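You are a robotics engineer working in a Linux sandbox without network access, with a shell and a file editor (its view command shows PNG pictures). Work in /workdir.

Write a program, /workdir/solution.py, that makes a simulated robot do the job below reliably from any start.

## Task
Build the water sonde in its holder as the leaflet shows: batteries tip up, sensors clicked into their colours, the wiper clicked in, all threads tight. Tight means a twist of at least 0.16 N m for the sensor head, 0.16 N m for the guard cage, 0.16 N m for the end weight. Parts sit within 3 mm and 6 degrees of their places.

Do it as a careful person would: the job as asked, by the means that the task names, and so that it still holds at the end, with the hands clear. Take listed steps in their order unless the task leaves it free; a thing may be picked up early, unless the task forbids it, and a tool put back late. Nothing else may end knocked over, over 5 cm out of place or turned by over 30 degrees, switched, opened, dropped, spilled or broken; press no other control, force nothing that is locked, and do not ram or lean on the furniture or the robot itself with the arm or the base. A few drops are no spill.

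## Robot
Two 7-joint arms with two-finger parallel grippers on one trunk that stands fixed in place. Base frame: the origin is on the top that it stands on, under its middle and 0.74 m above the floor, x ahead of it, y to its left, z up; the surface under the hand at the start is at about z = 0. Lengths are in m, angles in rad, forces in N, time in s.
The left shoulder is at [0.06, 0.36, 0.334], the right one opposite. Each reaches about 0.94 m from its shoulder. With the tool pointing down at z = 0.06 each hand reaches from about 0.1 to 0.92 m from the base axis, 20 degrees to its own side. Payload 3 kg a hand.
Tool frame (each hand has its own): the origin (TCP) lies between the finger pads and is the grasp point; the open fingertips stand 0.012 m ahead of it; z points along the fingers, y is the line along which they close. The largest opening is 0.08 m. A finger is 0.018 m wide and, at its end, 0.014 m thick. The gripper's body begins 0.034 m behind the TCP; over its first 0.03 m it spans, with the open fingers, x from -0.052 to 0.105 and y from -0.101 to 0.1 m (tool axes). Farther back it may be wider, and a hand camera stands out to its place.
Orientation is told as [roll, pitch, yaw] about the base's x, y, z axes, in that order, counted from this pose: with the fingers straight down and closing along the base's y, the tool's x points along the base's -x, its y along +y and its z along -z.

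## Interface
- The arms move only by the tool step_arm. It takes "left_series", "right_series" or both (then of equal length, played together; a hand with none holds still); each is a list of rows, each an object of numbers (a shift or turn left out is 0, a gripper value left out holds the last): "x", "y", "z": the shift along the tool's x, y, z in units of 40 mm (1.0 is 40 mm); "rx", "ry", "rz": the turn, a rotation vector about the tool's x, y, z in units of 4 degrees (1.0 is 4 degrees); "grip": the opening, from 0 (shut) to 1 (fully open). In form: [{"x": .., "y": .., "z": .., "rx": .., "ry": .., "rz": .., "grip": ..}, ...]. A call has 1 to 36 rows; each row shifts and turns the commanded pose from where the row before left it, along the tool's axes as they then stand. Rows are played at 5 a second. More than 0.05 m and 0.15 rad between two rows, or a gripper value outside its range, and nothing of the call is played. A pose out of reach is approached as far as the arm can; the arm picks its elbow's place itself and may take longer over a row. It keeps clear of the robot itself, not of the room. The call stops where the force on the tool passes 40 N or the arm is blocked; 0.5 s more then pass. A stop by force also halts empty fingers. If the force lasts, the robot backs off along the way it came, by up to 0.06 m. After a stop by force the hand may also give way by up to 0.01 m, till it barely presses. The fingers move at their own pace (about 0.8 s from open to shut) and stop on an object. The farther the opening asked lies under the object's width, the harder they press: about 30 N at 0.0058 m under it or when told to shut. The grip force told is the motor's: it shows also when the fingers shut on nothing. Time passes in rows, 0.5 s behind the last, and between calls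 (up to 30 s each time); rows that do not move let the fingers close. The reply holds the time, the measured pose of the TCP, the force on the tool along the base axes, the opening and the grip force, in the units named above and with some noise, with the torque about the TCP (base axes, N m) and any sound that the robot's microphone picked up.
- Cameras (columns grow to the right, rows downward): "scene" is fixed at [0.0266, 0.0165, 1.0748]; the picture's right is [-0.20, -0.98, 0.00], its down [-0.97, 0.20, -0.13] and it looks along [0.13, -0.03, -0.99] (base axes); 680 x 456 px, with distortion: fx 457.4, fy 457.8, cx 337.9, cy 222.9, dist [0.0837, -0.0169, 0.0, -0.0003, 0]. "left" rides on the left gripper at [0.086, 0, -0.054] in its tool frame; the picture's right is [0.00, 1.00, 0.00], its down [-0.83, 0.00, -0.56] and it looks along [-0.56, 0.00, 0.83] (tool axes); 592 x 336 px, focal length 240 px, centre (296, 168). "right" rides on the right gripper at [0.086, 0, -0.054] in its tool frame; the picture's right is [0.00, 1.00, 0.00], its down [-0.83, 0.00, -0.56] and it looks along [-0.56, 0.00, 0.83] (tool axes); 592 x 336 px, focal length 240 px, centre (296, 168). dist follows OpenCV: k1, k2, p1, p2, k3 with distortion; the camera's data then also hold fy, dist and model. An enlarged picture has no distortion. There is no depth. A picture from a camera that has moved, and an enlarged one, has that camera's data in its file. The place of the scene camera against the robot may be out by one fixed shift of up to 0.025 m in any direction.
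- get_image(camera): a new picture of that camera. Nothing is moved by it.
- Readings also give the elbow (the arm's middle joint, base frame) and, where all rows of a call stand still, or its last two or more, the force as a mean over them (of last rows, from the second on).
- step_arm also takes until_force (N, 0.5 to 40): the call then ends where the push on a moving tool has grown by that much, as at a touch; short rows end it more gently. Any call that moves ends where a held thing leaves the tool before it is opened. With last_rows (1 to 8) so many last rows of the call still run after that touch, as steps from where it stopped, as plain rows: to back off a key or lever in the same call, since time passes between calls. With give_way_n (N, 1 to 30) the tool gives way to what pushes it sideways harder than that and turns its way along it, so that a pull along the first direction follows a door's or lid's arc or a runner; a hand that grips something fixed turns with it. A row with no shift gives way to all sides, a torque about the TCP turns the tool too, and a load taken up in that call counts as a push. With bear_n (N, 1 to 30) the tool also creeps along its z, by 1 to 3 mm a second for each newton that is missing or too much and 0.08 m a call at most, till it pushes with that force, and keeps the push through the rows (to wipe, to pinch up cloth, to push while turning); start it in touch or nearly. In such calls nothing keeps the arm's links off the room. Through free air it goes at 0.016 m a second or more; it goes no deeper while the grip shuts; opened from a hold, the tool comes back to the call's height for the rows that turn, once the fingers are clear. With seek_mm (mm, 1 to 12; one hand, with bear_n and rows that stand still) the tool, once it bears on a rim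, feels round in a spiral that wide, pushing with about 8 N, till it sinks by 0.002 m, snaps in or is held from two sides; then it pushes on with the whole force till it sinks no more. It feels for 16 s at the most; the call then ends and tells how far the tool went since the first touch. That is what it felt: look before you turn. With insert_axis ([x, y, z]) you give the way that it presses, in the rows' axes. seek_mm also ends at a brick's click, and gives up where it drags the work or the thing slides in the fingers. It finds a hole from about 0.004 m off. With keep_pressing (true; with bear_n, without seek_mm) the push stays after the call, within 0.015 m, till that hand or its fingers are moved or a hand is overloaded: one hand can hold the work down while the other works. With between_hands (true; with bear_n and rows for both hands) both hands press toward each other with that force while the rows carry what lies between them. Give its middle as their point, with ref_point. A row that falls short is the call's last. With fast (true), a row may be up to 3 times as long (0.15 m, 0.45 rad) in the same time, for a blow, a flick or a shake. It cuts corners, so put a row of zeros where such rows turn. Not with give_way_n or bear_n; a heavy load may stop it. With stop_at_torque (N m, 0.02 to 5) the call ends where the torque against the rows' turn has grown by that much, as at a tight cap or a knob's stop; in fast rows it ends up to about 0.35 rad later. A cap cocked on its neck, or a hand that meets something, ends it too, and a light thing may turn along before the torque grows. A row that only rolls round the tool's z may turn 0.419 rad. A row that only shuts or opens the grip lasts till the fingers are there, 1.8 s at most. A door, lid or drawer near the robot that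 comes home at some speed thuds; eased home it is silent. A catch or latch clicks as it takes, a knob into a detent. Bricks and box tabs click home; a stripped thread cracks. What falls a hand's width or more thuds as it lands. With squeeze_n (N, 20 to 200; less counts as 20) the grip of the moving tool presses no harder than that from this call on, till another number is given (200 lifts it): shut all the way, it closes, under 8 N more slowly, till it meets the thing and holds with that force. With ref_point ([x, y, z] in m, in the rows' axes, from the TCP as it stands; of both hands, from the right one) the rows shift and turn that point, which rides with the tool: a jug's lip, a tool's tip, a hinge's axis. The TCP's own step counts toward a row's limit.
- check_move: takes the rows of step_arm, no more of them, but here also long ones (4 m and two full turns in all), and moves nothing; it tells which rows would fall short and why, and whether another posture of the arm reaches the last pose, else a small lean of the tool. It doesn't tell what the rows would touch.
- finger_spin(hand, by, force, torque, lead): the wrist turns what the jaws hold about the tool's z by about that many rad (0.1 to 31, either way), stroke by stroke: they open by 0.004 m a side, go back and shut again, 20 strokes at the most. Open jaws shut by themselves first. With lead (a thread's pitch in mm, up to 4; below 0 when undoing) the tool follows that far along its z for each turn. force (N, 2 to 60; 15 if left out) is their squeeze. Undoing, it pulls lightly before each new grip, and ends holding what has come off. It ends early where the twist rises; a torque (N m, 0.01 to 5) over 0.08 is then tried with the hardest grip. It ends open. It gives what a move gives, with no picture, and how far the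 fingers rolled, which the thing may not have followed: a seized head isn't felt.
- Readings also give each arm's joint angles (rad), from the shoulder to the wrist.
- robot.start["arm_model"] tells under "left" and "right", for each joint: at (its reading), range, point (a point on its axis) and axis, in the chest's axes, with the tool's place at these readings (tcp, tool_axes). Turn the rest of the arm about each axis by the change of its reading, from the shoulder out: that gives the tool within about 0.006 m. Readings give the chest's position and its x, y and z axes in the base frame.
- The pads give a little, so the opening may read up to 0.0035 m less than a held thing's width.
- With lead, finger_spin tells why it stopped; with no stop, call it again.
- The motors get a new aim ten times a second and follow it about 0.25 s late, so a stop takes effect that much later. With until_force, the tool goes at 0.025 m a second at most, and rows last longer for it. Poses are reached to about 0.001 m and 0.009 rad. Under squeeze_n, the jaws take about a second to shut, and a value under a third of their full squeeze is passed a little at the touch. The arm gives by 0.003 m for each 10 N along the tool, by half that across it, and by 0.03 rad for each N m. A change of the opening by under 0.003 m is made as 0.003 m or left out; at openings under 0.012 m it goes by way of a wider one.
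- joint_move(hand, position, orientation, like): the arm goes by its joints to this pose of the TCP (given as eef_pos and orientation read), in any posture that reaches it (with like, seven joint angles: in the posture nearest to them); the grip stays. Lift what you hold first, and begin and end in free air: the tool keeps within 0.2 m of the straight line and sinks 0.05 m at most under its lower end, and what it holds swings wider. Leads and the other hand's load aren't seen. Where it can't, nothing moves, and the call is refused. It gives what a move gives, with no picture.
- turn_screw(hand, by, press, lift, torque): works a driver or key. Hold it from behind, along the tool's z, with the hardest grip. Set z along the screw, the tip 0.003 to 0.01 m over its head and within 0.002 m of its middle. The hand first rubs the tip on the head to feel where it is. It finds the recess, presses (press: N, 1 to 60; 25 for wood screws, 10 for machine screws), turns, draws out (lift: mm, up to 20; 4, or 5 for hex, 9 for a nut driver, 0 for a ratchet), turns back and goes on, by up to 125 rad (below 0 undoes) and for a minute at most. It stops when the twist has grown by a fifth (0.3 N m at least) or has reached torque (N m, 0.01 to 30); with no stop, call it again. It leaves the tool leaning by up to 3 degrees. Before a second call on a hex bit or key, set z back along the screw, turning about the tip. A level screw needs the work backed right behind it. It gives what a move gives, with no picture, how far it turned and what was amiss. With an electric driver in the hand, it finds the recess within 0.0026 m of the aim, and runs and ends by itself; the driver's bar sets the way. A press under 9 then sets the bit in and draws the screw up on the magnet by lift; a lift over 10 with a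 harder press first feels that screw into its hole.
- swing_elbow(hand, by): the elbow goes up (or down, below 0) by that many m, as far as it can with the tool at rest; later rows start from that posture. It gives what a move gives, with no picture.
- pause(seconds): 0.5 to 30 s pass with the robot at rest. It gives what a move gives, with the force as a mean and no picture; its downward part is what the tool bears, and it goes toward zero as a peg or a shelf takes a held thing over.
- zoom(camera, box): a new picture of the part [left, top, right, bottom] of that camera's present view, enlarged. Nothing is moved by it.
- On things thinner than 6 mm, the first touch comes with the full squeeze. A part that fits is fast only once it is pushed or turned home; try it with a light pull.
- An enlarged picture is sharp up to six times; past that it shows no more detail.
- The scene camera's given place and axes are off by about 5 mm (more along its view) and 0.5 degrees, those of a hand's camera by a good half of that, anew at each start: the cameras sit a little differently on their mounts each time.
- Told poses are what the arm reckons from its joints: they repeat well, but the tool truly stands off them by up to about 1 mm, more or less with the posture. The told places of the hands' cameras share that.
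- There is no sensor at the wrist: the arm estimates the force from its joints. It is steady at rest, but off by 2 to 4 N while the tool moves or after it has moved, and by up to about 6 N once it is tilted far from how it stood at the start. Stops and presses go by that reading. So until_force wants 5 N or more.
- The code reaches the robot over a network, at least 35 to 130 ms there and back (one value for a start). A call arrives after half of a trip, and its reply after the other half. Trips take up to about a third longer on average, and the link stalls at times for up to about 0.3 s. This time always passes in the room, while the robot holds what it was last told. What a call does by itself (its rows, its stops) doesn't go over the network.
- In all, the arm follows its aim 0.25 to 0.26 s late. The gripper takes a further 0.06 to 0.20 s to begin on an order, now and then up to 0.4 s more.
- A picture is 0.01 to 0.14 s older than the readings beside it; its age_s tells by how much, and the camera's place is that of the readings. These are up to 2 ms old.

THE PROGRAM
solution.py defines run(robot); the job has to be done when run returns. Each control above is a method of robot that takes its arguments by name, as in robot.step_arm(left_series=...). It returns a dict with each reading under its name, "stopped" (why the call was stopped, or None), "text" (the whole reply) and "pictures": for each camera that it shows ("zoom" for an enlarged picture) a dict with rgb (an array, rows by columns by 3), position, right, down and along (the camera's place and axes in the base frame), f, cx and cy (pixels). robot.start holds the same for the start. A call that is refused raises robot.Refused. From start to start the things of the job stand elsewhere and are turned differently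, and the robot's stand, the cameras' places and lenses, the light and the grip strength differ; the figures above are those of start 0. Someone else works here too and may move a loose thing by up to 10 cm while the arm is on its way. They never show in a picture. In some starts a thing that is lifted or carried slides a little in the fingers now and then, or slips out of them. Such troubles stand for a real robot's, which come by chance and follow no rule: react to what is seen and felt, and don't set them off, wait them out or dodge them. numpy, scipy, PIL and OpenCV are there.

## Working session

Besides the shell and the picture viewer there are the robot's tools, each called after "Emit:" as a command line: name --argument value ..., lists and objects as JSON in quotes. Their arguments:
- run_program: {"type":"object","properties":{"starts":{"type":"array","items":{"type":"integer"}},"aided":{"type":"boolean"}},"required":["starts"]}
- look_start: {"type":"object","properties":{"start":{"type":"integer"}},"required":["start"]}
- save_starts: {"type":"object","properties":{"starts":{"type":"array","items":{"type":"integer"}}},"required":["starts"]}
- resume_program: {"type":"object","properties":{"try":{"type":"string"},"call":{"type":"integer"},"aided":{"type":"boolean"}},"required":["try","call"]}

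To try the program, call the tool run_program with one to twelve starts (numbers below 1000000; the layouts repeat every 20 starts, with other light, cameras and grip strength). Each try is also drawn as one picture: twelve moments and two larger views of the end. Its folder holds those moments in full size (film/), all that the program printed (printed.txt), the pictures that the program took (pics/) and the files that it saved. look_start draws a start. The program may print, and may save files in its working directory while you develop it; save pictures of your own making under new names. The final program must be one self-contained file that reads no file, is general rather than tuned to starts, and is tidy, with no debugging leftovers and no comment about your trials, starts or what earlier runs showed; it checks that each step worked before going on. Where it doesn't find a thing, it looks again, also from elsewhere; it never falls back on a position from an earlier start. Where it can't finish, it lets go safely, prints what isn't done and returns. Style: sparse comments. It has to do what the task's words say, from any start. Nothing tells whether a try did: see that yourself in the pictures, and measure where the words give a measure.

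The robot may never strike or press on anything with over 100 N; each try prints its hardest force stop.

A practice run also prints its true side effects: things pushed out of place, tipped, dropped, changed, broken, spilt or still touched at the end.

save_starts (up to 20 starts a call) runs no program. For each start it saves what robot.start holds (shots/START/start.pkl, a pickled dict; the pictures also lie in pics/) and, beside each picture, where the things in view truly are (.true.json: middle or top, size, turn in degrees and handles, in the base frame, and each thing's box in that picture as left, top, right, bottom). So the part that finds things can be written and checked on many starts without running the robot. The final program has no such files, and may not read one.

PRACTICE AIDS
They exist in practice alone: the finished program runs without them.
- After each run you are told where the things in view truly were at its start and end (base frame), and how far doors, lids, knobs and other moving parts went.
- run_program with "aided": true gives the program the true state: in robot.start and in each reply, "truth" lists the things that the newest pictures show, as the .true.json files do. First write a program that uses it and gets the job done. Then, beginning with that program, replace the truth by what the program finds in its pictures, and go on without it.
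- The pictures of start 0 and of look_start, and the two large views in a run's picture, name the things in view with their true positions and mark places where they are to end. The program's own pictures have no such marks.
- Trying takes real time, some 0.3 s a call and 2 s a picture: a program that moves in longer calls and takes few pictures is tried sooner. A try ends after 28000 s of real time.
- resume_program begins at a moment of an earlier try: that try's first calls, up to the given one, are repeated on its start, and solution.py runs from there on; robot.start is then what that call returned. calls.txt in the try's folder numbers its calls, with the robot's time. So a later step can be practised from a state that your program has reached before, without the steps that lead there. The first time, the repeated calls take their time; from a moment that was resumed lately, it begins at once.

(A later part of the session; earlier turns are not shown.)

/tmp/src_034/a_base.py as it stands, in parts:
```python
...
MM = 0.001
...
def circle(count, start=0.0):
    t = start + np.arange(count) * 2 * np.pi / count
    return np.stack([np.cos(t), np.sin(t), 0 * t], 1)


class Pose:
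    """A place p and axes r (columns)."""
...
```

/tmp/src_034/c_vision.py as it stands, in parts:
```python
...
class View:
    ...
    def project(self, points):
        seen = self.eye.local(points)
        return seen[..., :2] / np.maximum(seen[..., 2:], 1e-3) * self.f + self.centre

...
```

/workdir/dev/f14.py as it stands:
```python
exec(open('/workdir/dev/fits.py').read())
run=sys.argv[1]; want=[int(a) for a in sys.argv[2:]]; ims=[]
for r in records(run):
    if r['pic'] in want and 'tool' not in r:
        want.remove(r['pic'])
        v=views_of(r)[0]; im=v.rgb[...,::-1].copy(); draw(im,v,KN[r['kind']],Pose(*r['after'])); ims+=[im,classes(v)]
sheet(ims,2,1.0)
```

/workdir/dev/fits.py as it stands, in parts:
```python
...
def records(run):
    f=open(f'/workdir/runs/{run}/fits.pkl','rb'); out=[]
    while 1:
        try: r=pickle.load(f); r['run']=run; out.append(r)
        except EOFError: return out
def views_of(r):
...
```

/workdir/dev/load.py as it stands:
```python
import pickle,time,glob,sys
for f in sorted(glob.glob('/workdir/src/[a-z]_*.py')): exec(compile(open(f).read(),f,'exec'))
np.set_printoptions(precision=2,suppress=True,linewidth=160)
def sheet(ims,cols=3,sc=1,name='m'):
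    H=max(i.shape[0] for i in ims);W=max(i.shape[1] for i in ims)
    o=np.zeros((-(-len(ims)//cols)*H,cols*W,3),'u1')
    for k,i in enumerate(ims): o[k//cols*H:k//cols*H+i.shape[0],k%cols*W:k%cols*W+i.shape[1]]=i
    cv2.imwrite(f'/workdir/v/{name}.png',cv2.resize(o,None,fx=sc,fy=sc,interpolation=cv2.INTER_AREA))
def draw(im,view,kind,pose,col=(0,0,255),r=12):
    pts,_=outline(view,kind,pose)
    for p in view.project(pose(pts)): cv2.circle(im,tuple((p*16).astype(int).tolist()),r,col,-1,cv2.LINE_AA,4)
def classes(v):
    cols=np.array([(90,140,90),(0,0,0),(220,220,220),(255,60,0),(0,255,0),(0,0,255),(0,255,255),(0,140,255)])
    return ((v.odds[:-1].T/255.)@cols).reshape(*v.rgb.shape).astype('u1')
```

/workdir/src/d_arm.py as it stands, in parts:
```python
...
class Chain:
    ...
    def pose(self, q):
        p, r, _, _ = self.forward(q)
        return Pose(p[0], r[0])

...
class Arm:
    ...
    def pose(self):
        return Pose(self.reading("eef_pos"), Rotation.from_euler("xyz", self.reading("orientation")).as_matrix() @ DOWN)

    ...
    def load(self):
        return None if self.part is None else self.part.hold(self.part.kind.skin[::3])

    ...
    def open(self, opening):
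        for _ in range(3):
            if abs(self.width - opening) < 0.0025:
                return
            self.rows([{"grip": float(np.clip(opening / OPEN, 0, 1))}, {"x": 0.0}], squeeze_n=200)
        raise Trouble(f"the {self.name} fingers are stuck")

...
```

```bash
cd /workdir && cat dev/fits.py; grep -n "best\|survey\|calibrate" runs/036_start213/log.txt | head -50 | cut -c1-120; grep -n "best\|survey\|calibrate" runs/036_start201/log.txt | head -40 | cut -c1-120; python3 dev/f14.py 036_start201 77 82 87 88
```

```text
exec(open('/workdir/dev/load.py').read())
KN = {'battery housing':HOUSING,'green battery':BATTERY,'drying capsule':CAPSULE,'sensor head':HEAD,'acidity sensor':SENSORS[0],'conductivity sensor':SENSORS[1],'oxygen sensor':SENSORS[2],'turbidity sensor':SENSORS[3],'wiper':WIPER,'guard cage':CAGE,'end weight':WEIGHT,'holder':HOLDER}
def records(run):
    f=open(f'/workdir/runs/{run}/fits.pkl','rb'); out=[]
    while 1:
        try: r=pickle.load(f); r['run']=run; out.append(r)
        except EOFError: return out
def views_of(r):
    pics=sorted(glob.glob(f"/workdir/runs/{r['run']}/pics/*_zoom.png"),key=lambda s:int(s.split('/')[-1].split('_')[0]))
    n=len(r['views']); out=[]
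    for k,(p,R,f,c,scr) in enumerate(r['views']):
        rgb=cv2.imread(pics[r['pic']-n+k])[...,::-1].copy()
        v=View(rgb,Pose(p,R),f,c)
        for so,pp,rr in scr:
            sol=[]
            for t,ce,ha in so:
                s=object.__new__(Drum if t=='Drum' else Box); s.centre,s.half=ce,ha; sol.append(s)
            v.screens.append((sol,Pose(pp,rr)))
        out.append(v)
    return out
1:[2 2s] survey 
2:[14 9s]   best leaflet 0.97 [500.  38.   0.] up 1 cpu 0.2
3:[14 9s]   best holder 0.91 [285.5 -44.7   0. ] up 1 cpu 1.7
4:[17 18s] calibrate left
6:[38 53s] calibrate right
8:[57 83s] survey 
9:[77 110s]   best leaflet 0.94 [496.  34.   0.] up 1 cpu 0.2
10:[77 110s]   best block 0.85 [254.1 222.2   0. ] up 1 cpu 1.9
11:[77 110s]   best block 0.57 [ 184.1 -226.9    0. ] up 1 cpu 1.8
12:[77 110s]   best sensor head 0.84 [321.6  71.    0. ] up 1 cpu 0.6
13:[77 110s]   best battery housing 0.88 [407.3 -52.1   0. ] up 1 cpu 0.2
14:[77 110s]   best guard cage 0.85 [ 352.2 -389.    29. ] up 0 cpu 1.6
15:[77 110s]   best end weight 0.91 [ 338.5 -167.7    0. ] up 1 cpu 0.1
16:[77 110s]   best drying capsule 0.98 [255.6 176.5   5. ] up 1 cpu 0.1
17:[77 110s]   best red sensor 0.00  cpu 0.1
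18:[77 110s]   best yellow sensor 0.00  cpu 0.0
19:[77 110s]   best green sensor 0.00  cpu 0.1
20:[77 110s]   best white sensor 0.62 [298.1 156.4   5. ] up 1 cpu 0.1
21:[77 110s]   best battery 0.93 [433.1  90.4   0. ] up 1 cpu 0.1
22:[77 110s]   best battery 0.92 [358.8 188.6   0. ] up 1 cpu 0.1
23:[77 110s]   best battery 0.87 [156.6 -15.5   0. ] up 1 cpu 0.1
24:[77 110s]   best battery 0.82 [153.6 244.    0. ] up 1 cpu 0.1
25:[77 110s]   best wiper 0.76 [ 406.7 -225.3    4.8] up 0 cpu 6.2
26:[77 110s]   best block 0.57 [ 184.1 -226.9    0. ] up 1 cpu 3.7
27:[77 110s]   best red sensor 0.90 [ 142.8 -193.9    5. ] up 1 cpu 0.1
28:[77 110s]   best yellow sensor 0.84 [ 210.3 -217.9    5. ] up 1 cpu 0.1
29:[77 110s]   best green sensor 0.81 [ 157.1 -235.9    5. ] up 1 cpu 0.1
30:[97 158s]   best block 0.62 [ 182.6 -227.8    0. ] up 1 cpu 3.1
31:[97 158s]   best red sensor 0.90 [ 142.8 -193.9    5. ] up 1 cpu 0.2
32:[97 158s]   best yellow sensor 0.88 [ 209.6 -218.8    5. ] up 1 cpu 0.2
33:[97 158s]   best green sensor 0.81 [ 157.1 -235.9    5. ] up 1 cpu 0.2
47:[105 200s]   best battery housing 0.92 [407.3 -52.1   0. ] up 1 cpu 0.0
63:[137 254s]   best drying capsule 0.92 [256.3 174.2   5. ] up 1 cpu 0.0
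74:[160 295s]   best battery 0.94 [432.3  88.1   0. ] up 1 cpu 0.0
86:[186 340s]   best battery 0.95 [359.6 185.6   0. ] up 1 cpu 0.0
98:[214 394s]   best battery 0.88 [158.1 -17.    0. ] up 1 cpu 0.0
109:[246 470s]   best battery 0.89 [155.8 243.2   0. ] up 1 cpu 0.0
119:[272 513s]   best sensor head 0.81 [323.   69.5   0. ] up 1 cpu 0.1
124:[285 541s]   best sensor head 0.88 [412.4  38.6   0. ] up 1 cpu 0.2
126:[289 549s]   best sensor head 0.93 [412.4  40.    0. ] up 1 cpu 0.2
148:[361 690s]   best red sensor 0.95 [ 142.1 -193.9    5. ] up 1 cpu 0.0
160:[390 732s]   best yellow sensor 0.94 [ 209.6 -218.1    5. ] up 1 cpu 0.0
173:[416 777s]   best green sensor 0.90 [ 157.8 -235.9    5. ] up 1 cpu 0.0
185:[445 835s]   best white sensor 0.63 [300.9 137.5  29. ] up 0 cpu 0.2
188:[448 848s]   best white sensor 0.63 [296.5 229.7  29. ] up 0 cpu 0.2
191:[451 863s]   best white sensor 0.62 [297.8 150.9  29. ] up 0 cpu 0.2
195:[454 878s]   best white sensor 0.61 [294.2 246.7  29. ] up 0 cpu 0.2
198:[457 893s]   best white sensor 0.63 [298.1 162.4  29. ] up 0 cpu 0.2
201:[460 908s]   best white sensor 0.66 [298.9 138.3  29. ] up 0 cpu 0.2
205:[463 920s]   best white sensor 0.64 [317.1 157.2  29. ] up 0 cpu 0.2
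1:[2 3s] survey 
2:[14 9s]   best leaflet 0.79 [ 602. -130.    0.] up 1 cpu 0.2
3:[14 9s]   best holder 0.83 [ 384.8 -100.8    0. ] up 1 cpu 1.4
4:[17 18s] calibrate left
6:[38 51s] calibrate right
8:[57 79s] survey 
9:[77 106s]   best leaflet 0.93 [ 598. -136.    0.] up 1 cpu 0.2
10:[77 106s]   best block 0.91 [ 376.5 -318.1    0. ] up 1 cpu 1.2
11:[77 106s]   best block 0.80 [499.6 182.1   0. ] up 1 cpu 1.1
12:[77 106s]   best sensor head 0.75 [ 248.7 -108.5    0. ] up 1 cpu 0.5
13:[77 106s]   best battery housing 0.91 [384.3  76.7   0. ] up 1 cpu 0.1
14:[77 106s]   best guard cage 0.71 [ 120.9 -231.2   29. ] up 0 cpu 0.6
15:[77 106s]   best end weight 0.88 [ 513.1 -335.1    0. ] up 1 cpu 0.1
16:[77 106s]   best drying capsule 0.93 [502.5 138.7   5. ] up 1 cpu 0.1
17:[77 106s]   best red sensor 0.89 [ 352.5 -270.1    5. ] up 1 cpu 0.1
18:[77 106s]   best yellow sensor 0.88 [ 402.8 -320.3    5. ] up 1 cpu 0.1
19:[77 106s]   best green sensor 0.84 [ 347.3 -315.1    5. ] up 1 cpu 0.1
20:[77 106s]   best white sensor 0.95 [ 409.5 -276.1    5. ] up 1 cpu 0.1
21:[77 106s]   best battery 0.89 [315.8 112.4   0. ] up 1 cpu 0.1
22:[77 106s]   best battery 0.76 [ 468.8 -165.1    0. ] up 1 cpu 0.1
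23:[77 106s]   best battery 0.58 [363.1 345.6   0. ] up 1 cpu 0.1
24:[77 106s]   best battery 0.58 [363.1 345.6   0. ] up 1 cpu 0.1
25:[77 106s]   best wiper 0.71 [ 483.5 -519.5    4.8] up 0 cpu 1.8
26:[77 106s]   best battery 0.58 [363.1 345.6   0. ] up 1 cpu 0.6
27:[77 106s]   best battery 0.25 [553.5  88.9   7. ] up 0 cpu 0.5
28:[97 141s]   best battery 0.86 [363.1 347.2   0. ] up 1 cpu 0.2
29:[97 141s]   best battery 0.84 [349.6 295.5   0. ] up 1 cpu 0.2
34:[100 147s]   best battery housing 0.89 [382.9  76.7   0. ] up 1 cpu 0.1
53:[127 185s]   best drying capsule 0.97 [501.8 137.2   5. ] up 1 cpu 0.0
64:[150 223s]   best battery 0.93 [315.8 110.2   0. ] up 1 cpu 0.0
76:[176 265s]   best battery 0.95 [ 468.  -167.3    0. ] up 1 cpu 0.0
88:[201 306s]   best battery 0.86 [361.6 345.    0. ] up 1 cpu 0.0
99:[224 345s]   best battery 0.95 [348.8 294.7   0. ] up 1 cpu 0.0
109:[254 396s]   best sensor head 0.82 [ 248.7 -105.6    0. ] up 1 cpu 0.1
131:[323 534s]   best red sensor 0.93 [ 353.3 -270.8    5. ] up 1 cpu 0.0
144:[347 575s]   best yellow sensor 0.26 [ 397.9 -310.5   35. ] up 0 cpu 0.1
148:[355 590s]   best yellow sensor 0.86 [ 406.5 -321.1    5. ] up 1 cpu 0.0
150:[363 606s]   best yellow sensor 0.21 [ 391.  -314.5   35. ] up 0 cpu 0.1
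154:[371 623s]   best yellow sensor 0.89 [ 406.5 -321.8    5. ] up 1 cpu 0.0
156:[379 641s]   best yellow sensor 0.22 [ 398.3 -304.1   35. ] up 0 cpu 0.1
```

View /workdir/v/m.png

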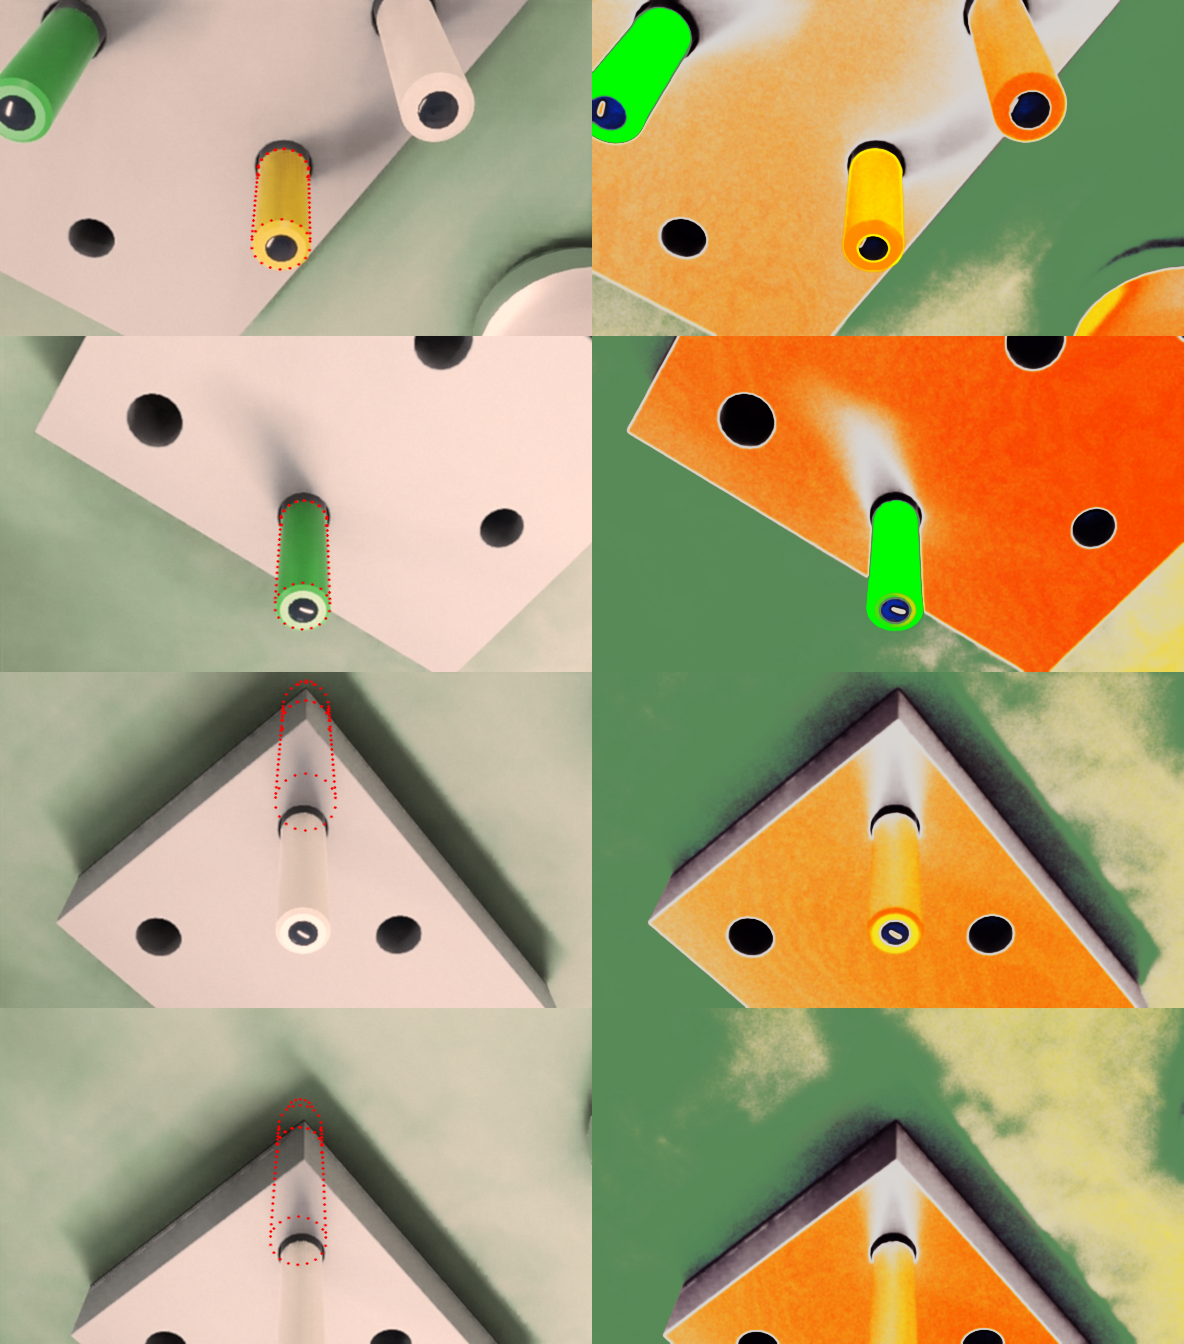

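```bash
cd /workdir && sed -n '/^class Trouble/,$p' src/d_arm.py | sed -n '/^class Slipped/,$p'; sed -n 515,522p runs/036_start111/calls.txt | cut -c1-330
```

```text
515 1014.1 s joint_move
516 1016.9 s joint_move
517 1018.0 s pause
518 1019.0 s step_arm
519 1020.0 s step_arm
520 1021.1 s step_arm
521 1022.1 s step_arm
522 1023.1 s step_arm
```

```bash
cd /workdir && grep -n "class Slipped" -A400 src/d_arm.py | cut -d- -f2- | cut -c1-170; cat dev/load.py; ls shots | wc -l; ls runs | sed 's/_start.*//' | uniq -c | tail -8; python3 -c "
import json;d=json.load(open('runs/036_start201/pics/120_zoom.json'));print(d)"
```

```text
228:class Slipped(Trouble):
    """The held part is gone."""


class Refused(Trouble):
    """The robot would not make a move."""


class Blocked(Trouble):
    """An arm cannot get to a posture on its route."""

    def __init__(self, posture):
        super().__init__("the way is blocked")
        self.posture = posture


class Arm:
    def __init__(self, link, name):
        self.link, self.name = link, name
        self.chain = Chain(link.model[name], np.array(link.readings["chest position"]))
        self.aim = self.pose
        self.mount = Pose(np.zeros(3))
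        self.part = self.way = None
        self.dead_ends = []      # postures that led nowhere, and how far round them each joint is to stay

    def reading(self, what):
        return np.array(self.link.readings[f"{self.name}_{what}"], float)

    @property
    def pose(self):
        return Pose(self.reading("eef_pos"), Rotation.from_euler("xyz", self.reading("orientation")).as_matrix() @ DOWN)

    @property
    def q(self):
        return self.reading("joint angles")

    @property
    def width(self):
        return float(self.reading("width"))

    @property
    def load(self):
        return None if self.part is None else self.part.hold(self.part.kind.skin[::3])

    def skin(self, q=None, opening=None):
        """Points on the arm, the hand and what it holds."""
        p, r, balls = self.chain.balls(self.q if q is None else q)
        axis = self.chain.forward(self.q if q is None else q)[3][0, 1]
        centres = np.vstack([balls[0], self.chain.shoulder + np.outer([-0.06, 0, 0.06], axis)])
        solids = hand_solids(self.width if opening is None else opening)
        hand = [skin_of(solids[:5], 0.005), skin_of(solids[5:], 0.012)] + ([] if self.part is None else [self.load])
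        return np.vstack([ball_skins(centres, np.append(BALL_RADII, [0.075] * 3)).reshape(-1, 3),
                          skin_of(ARM_BASE, 0.02) + self.chain.shoulder * [1, 1, 0], Pose(p[0], r[0])(np.vstack(hand))])

    def command(self, control, aim, **arguments):
        """Runs a control that moves this arm and keeps track of the commanded pose."""
        reply = self.link.call(control, **arguments)
        pose = self.pose
        free = norm(self.reading("force")) < 7
        astray = free and (norm(pose.p - aim.p) > 0.003 or norm(rotvec(pose.r.T @ aim.r)) > 0.03)
        self.aim = pose if reply["stopped"] or astray else aim
        for arm in self.link.arms:
            if arm.part is not None and ("left the tool" in (reply["stopped"] or "") or arm.width < 0.004):
                part = arm.disown()
                part.lose(upset=True)
                raise Slipped(f"the {part.name} left the {arm.name} hand")
        return reply

    def disown(self):
        part, self.part = self.part, None
        part.pose, part.hold = self.pose @ part.hold, None
        return part

    def rows(self, rows, aim=None, **options):
        return self.command("step_arm", aim or self.aim, **{self.name + "_series": rows}, **options)

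    def move(self, goal, step=0.02, rest=0, **options):
        """Goes straight to a pose. Returns the last reply."""
        whole = rotvec(self.aim.r.T @ goal.r)
        count = max(1, int(np.ceil(max(norm(goal.p - self.aim.p) / step, norm(whole) / 0.12))))
        shift, spin = (goal.p - self.aim.p) / count, turn(whole / count)
        for done in range(0, count, 33):
            aim, rows = self.aim, []
            for _ in range(min(33, count - done)):
                row = np.append(shift @ aim.r / 0.04, np.degrees(whole / count) / 4)
                rows.append(dict(zip(("x", "y", "z", "rx", "ry", "rz"), row.tolist())))
                aim = Pose(aim.p + shift, aim.r @ spin)
            reply = self.rows(rows + [{"x": 0.0}] * rest, aim, **options)
            if reply["stopped"]:
                break
        return reply

    def go(self, goal, step=0.02, **options):
        """Goes straight to a pose through free air."""
        for _ in range(2):
            reply = self.move(goal, step, **options)
            if norm(self.pose.p - goal.p) < 0.004:
                return
            if norm(self.reading("force")) > 8:
                break
        raise Trouble(f"the {self.name} hand did not get there: {reply['stopped'] or 'out of reach'}")

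    def settle(self, goal):
        """Trims the place to a fraction of a millimetre."""
        for _ in range(3):
            error = goal.p - self.pose.p
            if norm(error - goal.axis * (error @ goal.axis)) < 0.0004 and norm(error) < 0.001:
                break
            self.move(self.aim.moved(0.8 * error))

    def roll(self, by, **options):
        count = max(1, int(np.ceil(abs(by) / 0.3)))
        return self.rows([{"rz": float(np.degrees(by / count) / 4)}] * count, self.aim @ upright(0 * Z, by), **options)

    def spin(self, by, **options):
        reply = self.command("finger_spin", self.aim, hand=self.name, by=by, **options)
        self.aim = self.pose
        return reply

    def close(self, squeeze=200):
        self.rows([{"grip": 0.0}] + [{"x": 0.0}] * 2, squeeze_n=squeeze)

    def open(self, opening):
        for _ in range(3):
            if abs(self.width - opening) < 0.0025:
                return
            self.rows([{"grip": float(np.clip(opening / OPEN, 0, 1))}, {"x": 0.0}], squeeze_n=200)
        raise Trouble(f"the {self.name} fingers are stuck")

    def swing_to(self, q, halvings=4):
        """Moves the joints evenly to a posture. Close to the other arm, where that is refused, it goes in short straight pieces."""
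        goal = self.chain.pose(q)
        try:
            self.command("joint_move", goal, hand=self.name, position=goal.p.tolist(), like=q.tolist(),
                         orientation=Rotation.from_matrix(goal.r @ DOWN).as_euler("xyz").tolist())
        except Refused:
            if halvings and (norm(goal.p - self.pose.p) > 0.07 or norm(rotvec(goal.r.T @ self.pose.r)) > 0.4):
                self.swing_to((self.q + q) / 2, halvings - 1)
                self.swing_to(q, halvings - 1)
            else:
                self.move(goal)
        if norm(self.pose.p - goal.p) > 0.01:
            raise Blocked(q)

    def look(self, points):
        """A picture from the hand's camera, enlarged round these points."""
        whole = self.link.hand_view(self.name, self.pose)
        pixels = np.clip(whole.project(points), 0, whole.size)
        low, high = pixels.min(0) - 8, pixels.max(0) + 8
        half = whole.size / 2 * np.clip(((high - low) / whole.size).max(), 0.2, 1)
        middle = np.clip((low + high) / 2, half, whole.size - half)
        return self.zoom(np.append(middle - half, middle + half))

    def zoom(self, box):
        reply = self.link.call("zoom", camera=self.name, box=np.round(box).astype(int).tolist())
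        return self.view_of(reply["pictures"]["zoom"])

    def view_of(self, picture):
        view = View.of(picture)
        view.eye = view.eye @ self.mount
        fingers = hand_solids(self.width)[:5]
        view.screens.append((fingers, self.pose))
        for solid in fingers[:4]:
            view.hide(self.pose(solid.skin(1.0)), 0.002)
        return view


class Link:
    """The robot's controls and its latest readings."""

    def __init__(self, robot):
        self.robot, self.readings = robot, robot.start
        self.model = robot.start["arm_model"]
        self.cameras = {name: View.of(robot.start["pictures"][name]) for name in HANDS}
        self.arms = [Arm(self, name) for name in HANDS]
        self.mounts = {arm.name: arm.pose.inverse() @ self.cameras[arm.name].eye for arm in self.arms}

    def call(self, control, **arguments):
        try:
            reply = getattr(self.robot, control)(**arguments)
        except self.robot.Refused as refusal:
            raise Refused(str(refusal)) from None
        if "left_eef_pos" in reply:
            self.readings = reply
        return reply

    def hand_view(self, name, pose):
        """The geometry of a hand camera's view with the tool at that pose."""
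        first = self.cameras[name]
        return View(first.rgb, pose @ self.mounts[name], first.f, first.centre)
import pickle,time,glob,sys
for f in sorted(glob.glob('/workdir/src/[a-z]_*.py')): exec(compile(open(f).read(),f,'exec'))
np.set_printoptions(precision=2,suppress=True,linewidth=160)
def sheet(ims,cols=3,sc=1,name='m'):
    H=max(i.shape[0] for i in ims);W=max(i.shape[1] for i in ims)
    o=np.zeros((-(-len(ims)//cols)*H,cols*W,3),'u1')
    for k,i in enumerate(ims): o[k//cols*H:k//cols*H+i.shape[0],k%cols*W:k%cols*W+i.shape[1]]=i
    cv2.imwrite(f'/workdir/v/{name}.png',cv2.resize(o,None,fx=sc,fy=sc,interpolation=cv2.INTER_AREA))
def draw(im,view,kind,pose,col=(0,0,255),r=12):
    pts,_=outline(view,kind,pose)
    for p in view.project(pose(pts)): cv2.circle(im,tuple((p*16).astype(int).tolist()),r,col,-1,cv2.LINE_AA,4)
def classes(v):
    cols=np.array([(90,140,90),(0,0,0),(220,220,220),(255,60,0),(0,255,0),(0,0,255),(0,255,255),(0,140,255)])
    return ((v.odds[:-1].T/255.)@cols).reshape(*v.rgb.shape).astype('u1')
20
      4 029
      1 030
      1 031
      1 032
     10 033
     12 034
      8 035
     12 036
{'position': [0.4542, 0.0272, 0.2036], 'right': [-0.5846, -0.8113, -0.006], 'down': [-0.6733, 0.481, 0.5614], 'along': [-0.4526, 0.3322, -0.8276], 'f': 456.4, 'cx': 287.4, 'cy': 232.7, 'age_s': 0.055}
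```

```bash
cd /workdir && grep -n "opening" src/g_plan.py | cut -c1-190; cat > dev/c2.py <<'E'
# colour samples: per run, camera, picture: median rgb of each look on fitted things
exec(open('/workdir/dev/fits.py').read())
import json
out=[]
runs=sorted(r.split('/')[-1] for p in sys.argv[1:] for r in glob.glob('/workdir/runs/'+p))
for run in runs:
    pics=sorted(glob.glob(f"/workdir/runs/{run}/pics/*_zoom.png"),key=lambda s:int(s.split('/')[-1].split('_')[0]))
    for r in records(run):
        if r['kind']!='holder' or len(r['views'])<3: continue
        vs=views_of(r); pose=Pose(*r['after']); line=[]
        for v in vs:
            pts=pose(np.array([[x,y,9.5] for x in (-42,42) for y in np.linspace(-52,52,9)]+[[x,y,9.5] for y in (-48,48) for x in np.linspace(-40,40,9)])*MM)
            px=np.round(v.project(pts)).astype(int); ok=((px>2)&(px<v.size-3)).all(1)
            plate=np.median(v.rgb[px[ok,1],px[ok,0]],0)
            ring=pose(circle(60)*0.09); px=np.round(v.project(ring)).astype(int); ok=((px>2)&(px<v.size-3)).all(1)
            mat=np.median(v.rgb[px[ok,1],px[ok,0]],0)
            line.append(np.hstack([plate,mat]))
        line=np.array(line); L=np.log(line)
        pr=L[:,[0,2]]-L[:,[1]]; mr=L[:,[3,5]]-L[:,[4]]
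        print(run[4:], 'plate G',line[:,1].min().astype(int),line[:,1].max().astype(int),'r/g,b/g',np.median(pr,0),'+-',pr.std(0),'mat G',line[:,4].min().astype(int),line[:,4].max().astype(int),np.median(mr,0),'+-',mr.std(0),'d',np.median(mr-pr,0))
E
python3 dev/c2.py '036*' '034*'
```

```text
25:    opening: float
42:    return list(itertools.compress(ways, hand_slack(p, np.array([way.end.r for way in ways]), ways[0].opening, points) > 0))
50:    last, slack = obstacles.follow(q, [ways[k].poses for k in index], ways[0].opening, load)
178:        rise, opening = part.pose.p[2] - home.p[2] + 0.014, 0.0 if kind.slim else 0.04
179:        ways = [Way(from_above(spot + Z * rise, yaw), from_above(spot, yaw), opening) for yaw in carrier.yaw + YAWS]
188:        opening = part.kind.width(0, part.kind.length) + 0.014
195:                free = obstacles.slack(turned, opening) > 0
202:                    if sound[0] and obstacles.slack(above, opening)[0] > 0:
204:                        plans.append((Way(start, end, opening, cost, arm=arm, q=above[0]), sweep))
233:                if self.obstacles(giver, there).follow(q[i][None], [out.poses], out.opening)[1][0] > 0:
start102 plate G 159 206 r/g,b/g [ 0.09 -0.05] +- [0.01 0.01] mat G 131 145 [-0.09 -0.24] +- [0.02 0.01] d [-0.18 -0.19]
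start102 plate G 143 185 r/g,b/g [ 0.04 -0.04] +- [0.01 0.01] mat G 123 140 [-0.15 -0.24] +- [0.03 0.02] d [-0.19 -0.19]
start105 plate G 151 216 r/g,b/g [-0.05  0.04] +- [0.01 0.02] mat G 137 176 [-0.25 -0.11] +- [0.01 0.01] d [-0.21 -0.15]
start105 plate G 146 239 r/g,b/g [-0.03  0.05] +- [0.   0.02] mat G 139 178 [-0.23 -0.13] +- [0.01 0.01] d [-0.21 -0.17]
start106 plate G 159 198 r/g,b/g [-0.02  0.02] +- [0.01 0.01] mat G 130 143 [-0.21 -0.15] +- [0.01 0.01] d [-0.19 -0.17]
start106 plate G 164 241 r/g,b/g [0.03 0.  ] +- [0.01 0.01] mat G 143 183 [-0.16 -0.17] +- [0.03 0.01] d [-0.19 -0.18]
start111 plate G 156 219 r/g,b/g [ 0.04 -0.01] +- [0.01 0.01] mat G 158 186 [-0.15 -0.18] +- [0.02 0.02] d [-0.18 -0.18]
start111 plate G 144 182 r/g,b/g [-0.01  0.03] +- [0.01 0.01] mat G 132 168 [-0.22 -0.16] +- [0.02 0.02] d [-0.21 -0.18]
start112 plate G 170 224 r/g,b/g [ 0.04 -0.02] +- [0.   0.01] mat G 169 196 [-0.11 -0.13] +- [0.03 0.02] d [-0.15 -0.11]
start112 plate G 166 219 r/g,b/g [-0.02  0.04] +- [0.   0.01] mat G 165 197 [-0.21 -0.11] +- [0.02 0.02] d [-0.19 -0.14]
start113 plate G 166 193 r/g,b/g [0.03 0.02] +- [0.   0.01] mat G 122 151 [-0.18 -0.11] +- [0.01 0.01] d [-0.21 -0.14]
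start113 plate G 176 211 r/g,b/g [0.   0.04] +- [0.   0.01] mat G 135 170 [-0.21 -0.09] +- [0.02 0.01] d [-0.21 -0.14]
start114 plate G 182 232 r/g,b/g [-0.    0.02] +- [0.01 0.01] mat G 170 181 [-0.13 -0.13] +- [0.02 0.02] d [-0.12 -0.14]
start114 plate G 170 227 r/g,b/g [0.03 0.01] +- [0.01 0.01] mat G 165 195 [-0.14 -0.16] +- [0.02 0.01] d [-0.16 -0.18]
start115 plate G 131 172 r/g,b/g [ 0.09 -0.02] +- [0.01 0.01] mat G 108 135 [-0.09 -0.22] +- [0.02 0.01] d [-0.18 -0.19]
start115 plate G 171 197 r/g,b/g [ 0.02 -0.01] +- [0.01 0.  ] mat G 133 168 [-0.16 -0.18] +- [0.02 0.01] d [-0.17 -0.17]
start116 plate G 162 238 r/g,b/g [0.01 0.  ] +- [0.01 0.01] mat G 156 185 [-0.17 -0.13] +- [0.03 0.02] d [-0.17 -0.13]
start116 plate G 166 252 r/g,b/g [ 0.1  -0.01] +- [0.03 0.01] mat G 151 209 [-0.1  -0.17] +- [0.03 0.03] d [-0.2  -0.16]
start117 plate G 152 210 r/g,b/g [0. 0.] +- [0.01 0.01] mat G 146 171 [-0.19 -0.16] +- [0.02 0.02] d [-0.19 -0.15]
start117 plate G 145 199 r/g,b/g [0.01 0.03] +- [0.   0.01] mat G 138 153 [-0.19 -0.16] +- [0.01 0.01] d [-0.21 -0.18]
start118 plate G 186 238 r/g,b/g [ 0.01 -0.01] +- [0.   0.01] mat G 168 204 [-0.14 -0.14] +- [0.02 0.02] d [-0.16 -0.13]
start118 plate G 168 228 r/g,b/g [ 0.08 -0.02] +- [0.   0.01] mat G 159 187 [-0.11 -0.18] +- [0.02 0.02] d [-0.19 -0.16]
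start119 plate G 148 215 r/g,b/g [-0.04  0.06] +- [0.01 0.01] mat G 144 181 [-0.25 -0.03] +- [0.05 0.01] d [-0.21 -0.09]
start119 plate G 171 214 r/g,b/g [-0.01  0.05] +- [0.01 0.01] mat G 157 193 [-0.23 -0.05] +- [0.04 0.02] d [-0.22 -0.1 ]
start111 plate G 156 219 r/g,b/g [ 0.04 -0.01] +- [0.01 0.  ] mat G 158 186 [-0.15 -0.19] +- [0.01 0.02] d [-0.19 -0.18]
start111 plate G 148 163 r/g,b/g [-0.01  0.02] +- [0. 0.] mat G 135 152 [-0.23 -0.16] +- [0.02 0.02] d [-0.22 -0.19]
start201 plate G 174 230 r/g,b/g [ 0.13 -0.06] +- [0.01 0.01] mat G 175 190 [-0.04 -0.17] +- [0.03 0.01] d [-0.16 -0.1 ]
start201 plate G 198 224 r/g,b/g [-0.05  0.04] +- [0. 0.] mat G 192 204 [-0.24 -0.08] +- [0.02 0.01] d [-0.19 -0.12]
start202 plate G 160 198 r/g,b/g [ 0.02 -0.02] +- [0.01 0.01] mat G 131 160 [-0.17 -0.22] +- [0.   0.01] d [-0.19 -0.2 ]
start202 plate G 142 193 r/g,b/g [ 0.1  -0.07] +- [0.01 0.01] mat G 112 166 [-0.11 -0.28] +- [0.02 0.01] d [-0.2 -0.2]
start203 plate G 154 210 r/g,b/g [0.04 0.02] +- [0.01 0.01] mat G 145 168 [-0.15 -0.15] +- [0.02 0.02] d [-0.2  -0.17]
start203 plate G 148 206 r/g,b/g [-0.08  0.08] +- [0.01 0.01] mat G 139 159 [-0.31 -0.09] +- [0.01 0.01] d [-0.22 -0.18]
start204 plate G 162 225 r/g,b/g [-0.04  0.04] +- [0.01 0.02] mat G 159 182 [-0.27 -0.08] +- [0.01 0.01] d [-0.23 -0.12]
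start204 plate G 144 189 r/g,b/g [-0.    0.04] +- [0.01 0.02] mat G 147 167 [-0.23 -0.09] +- [0.02 0.02] d [-0.22 -0.13]
start206 plate G 168 209 r/g,b/g [-0.    0.03] +- [0.01 0.01] mat G 134 147 [-0.18 -0.14] +- [0.02 0.01] d [-0.18 -0.17]
start206 plate G 143 181 r/g,b/g [0.   0.02] +- [0.01 0.01] mat G 126 140 [-0.19 -0.15] +- [0.01 0.01] d [-0.19 -0.17]
start207 plate G 159 217 r/g,b/g [ 0.03 -0.  ] +- [0.   0.01] mat G 144 169 [-0.17 -0.16] +- [0.03 0.02] d [-0.19 -0.16]
start207 plate G 179 216 r/g,b/g [0.01 0.01] +- [0.01 0.01] mat G 154 184 [-0.18 -0.15] +- [0.01 0.01] d [-0.2  -0.16]
start208 plate G 163 194 r/g,b/g [ 0.02 -0.04] +- [0.01 0.01] mat G 127 171 [-0.17 -0.24] +- [0.01 0.04] d [-0.2  -0.19]
start208 plate G 157 194 r/g,b/g [0. 0.] +- [0.01 0.01] mat G 119 177 [-0.19 -0.2 ] +- [0.02 0.02] d [-0.19 -0.2 ]
start210 plate G 164 226 r/g,b/g [-0.    0.02] +- [0.01 0.01] mat G 149 181 [-0.19 -0.13] +- [0.02 0.02] d [-0.19 -0.15]
start210 plate G 159 210 r/g,b/g [-0.04  0.05] +- [0. 0.] mat G 145 179 [-0.23 -0.1 ] +- [0.02 0.02] d [-0.18 -0.15]
start213 plate G 147 183 r/g,b/g [0.04 0.01] +- [0.01 0.  ] mat G 112 140 [-0.16 -0.15] +- [0.01 0.02] d [-0.2  -0.17]
start213 plate G 186 210 r/g,b/g [-0.01  0.04] +- [0.01 0.01] mat G 147 176 [-0.2  -0.12] +- [0.01 0.01] d [-0.19 -0.16]
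start215 plate G 175 200 r/g,b/g [-0.03  0.04] +- [0.01 0.01] mat G 128 171 [-0.23 -0.12] +- [0.02 0.01] d [-0.19 -0.16]
start215 plate G 165 227 r/g,b/g [-0.03  0.05] +- [0. 0.] mat G 132 178 [-0.23 -0.11] +- [0.02 0.01] d [-0.2  -0.16]
start219 plate G 188 250 r/g,b/g [-0.02  0.06] +- [0.   0.02] mat G 177 206 [-0.22 -0.05] +- [0.03 0.02] d [-0.2 -0.1]
start219 plate G 172 220 r/g,b/g [-0.01  0.05] +- [0.01 0.02] mat G 149 195 [-0.22 -0.07] +- [0.03 0.02] d [-0.21 -0.12]
```

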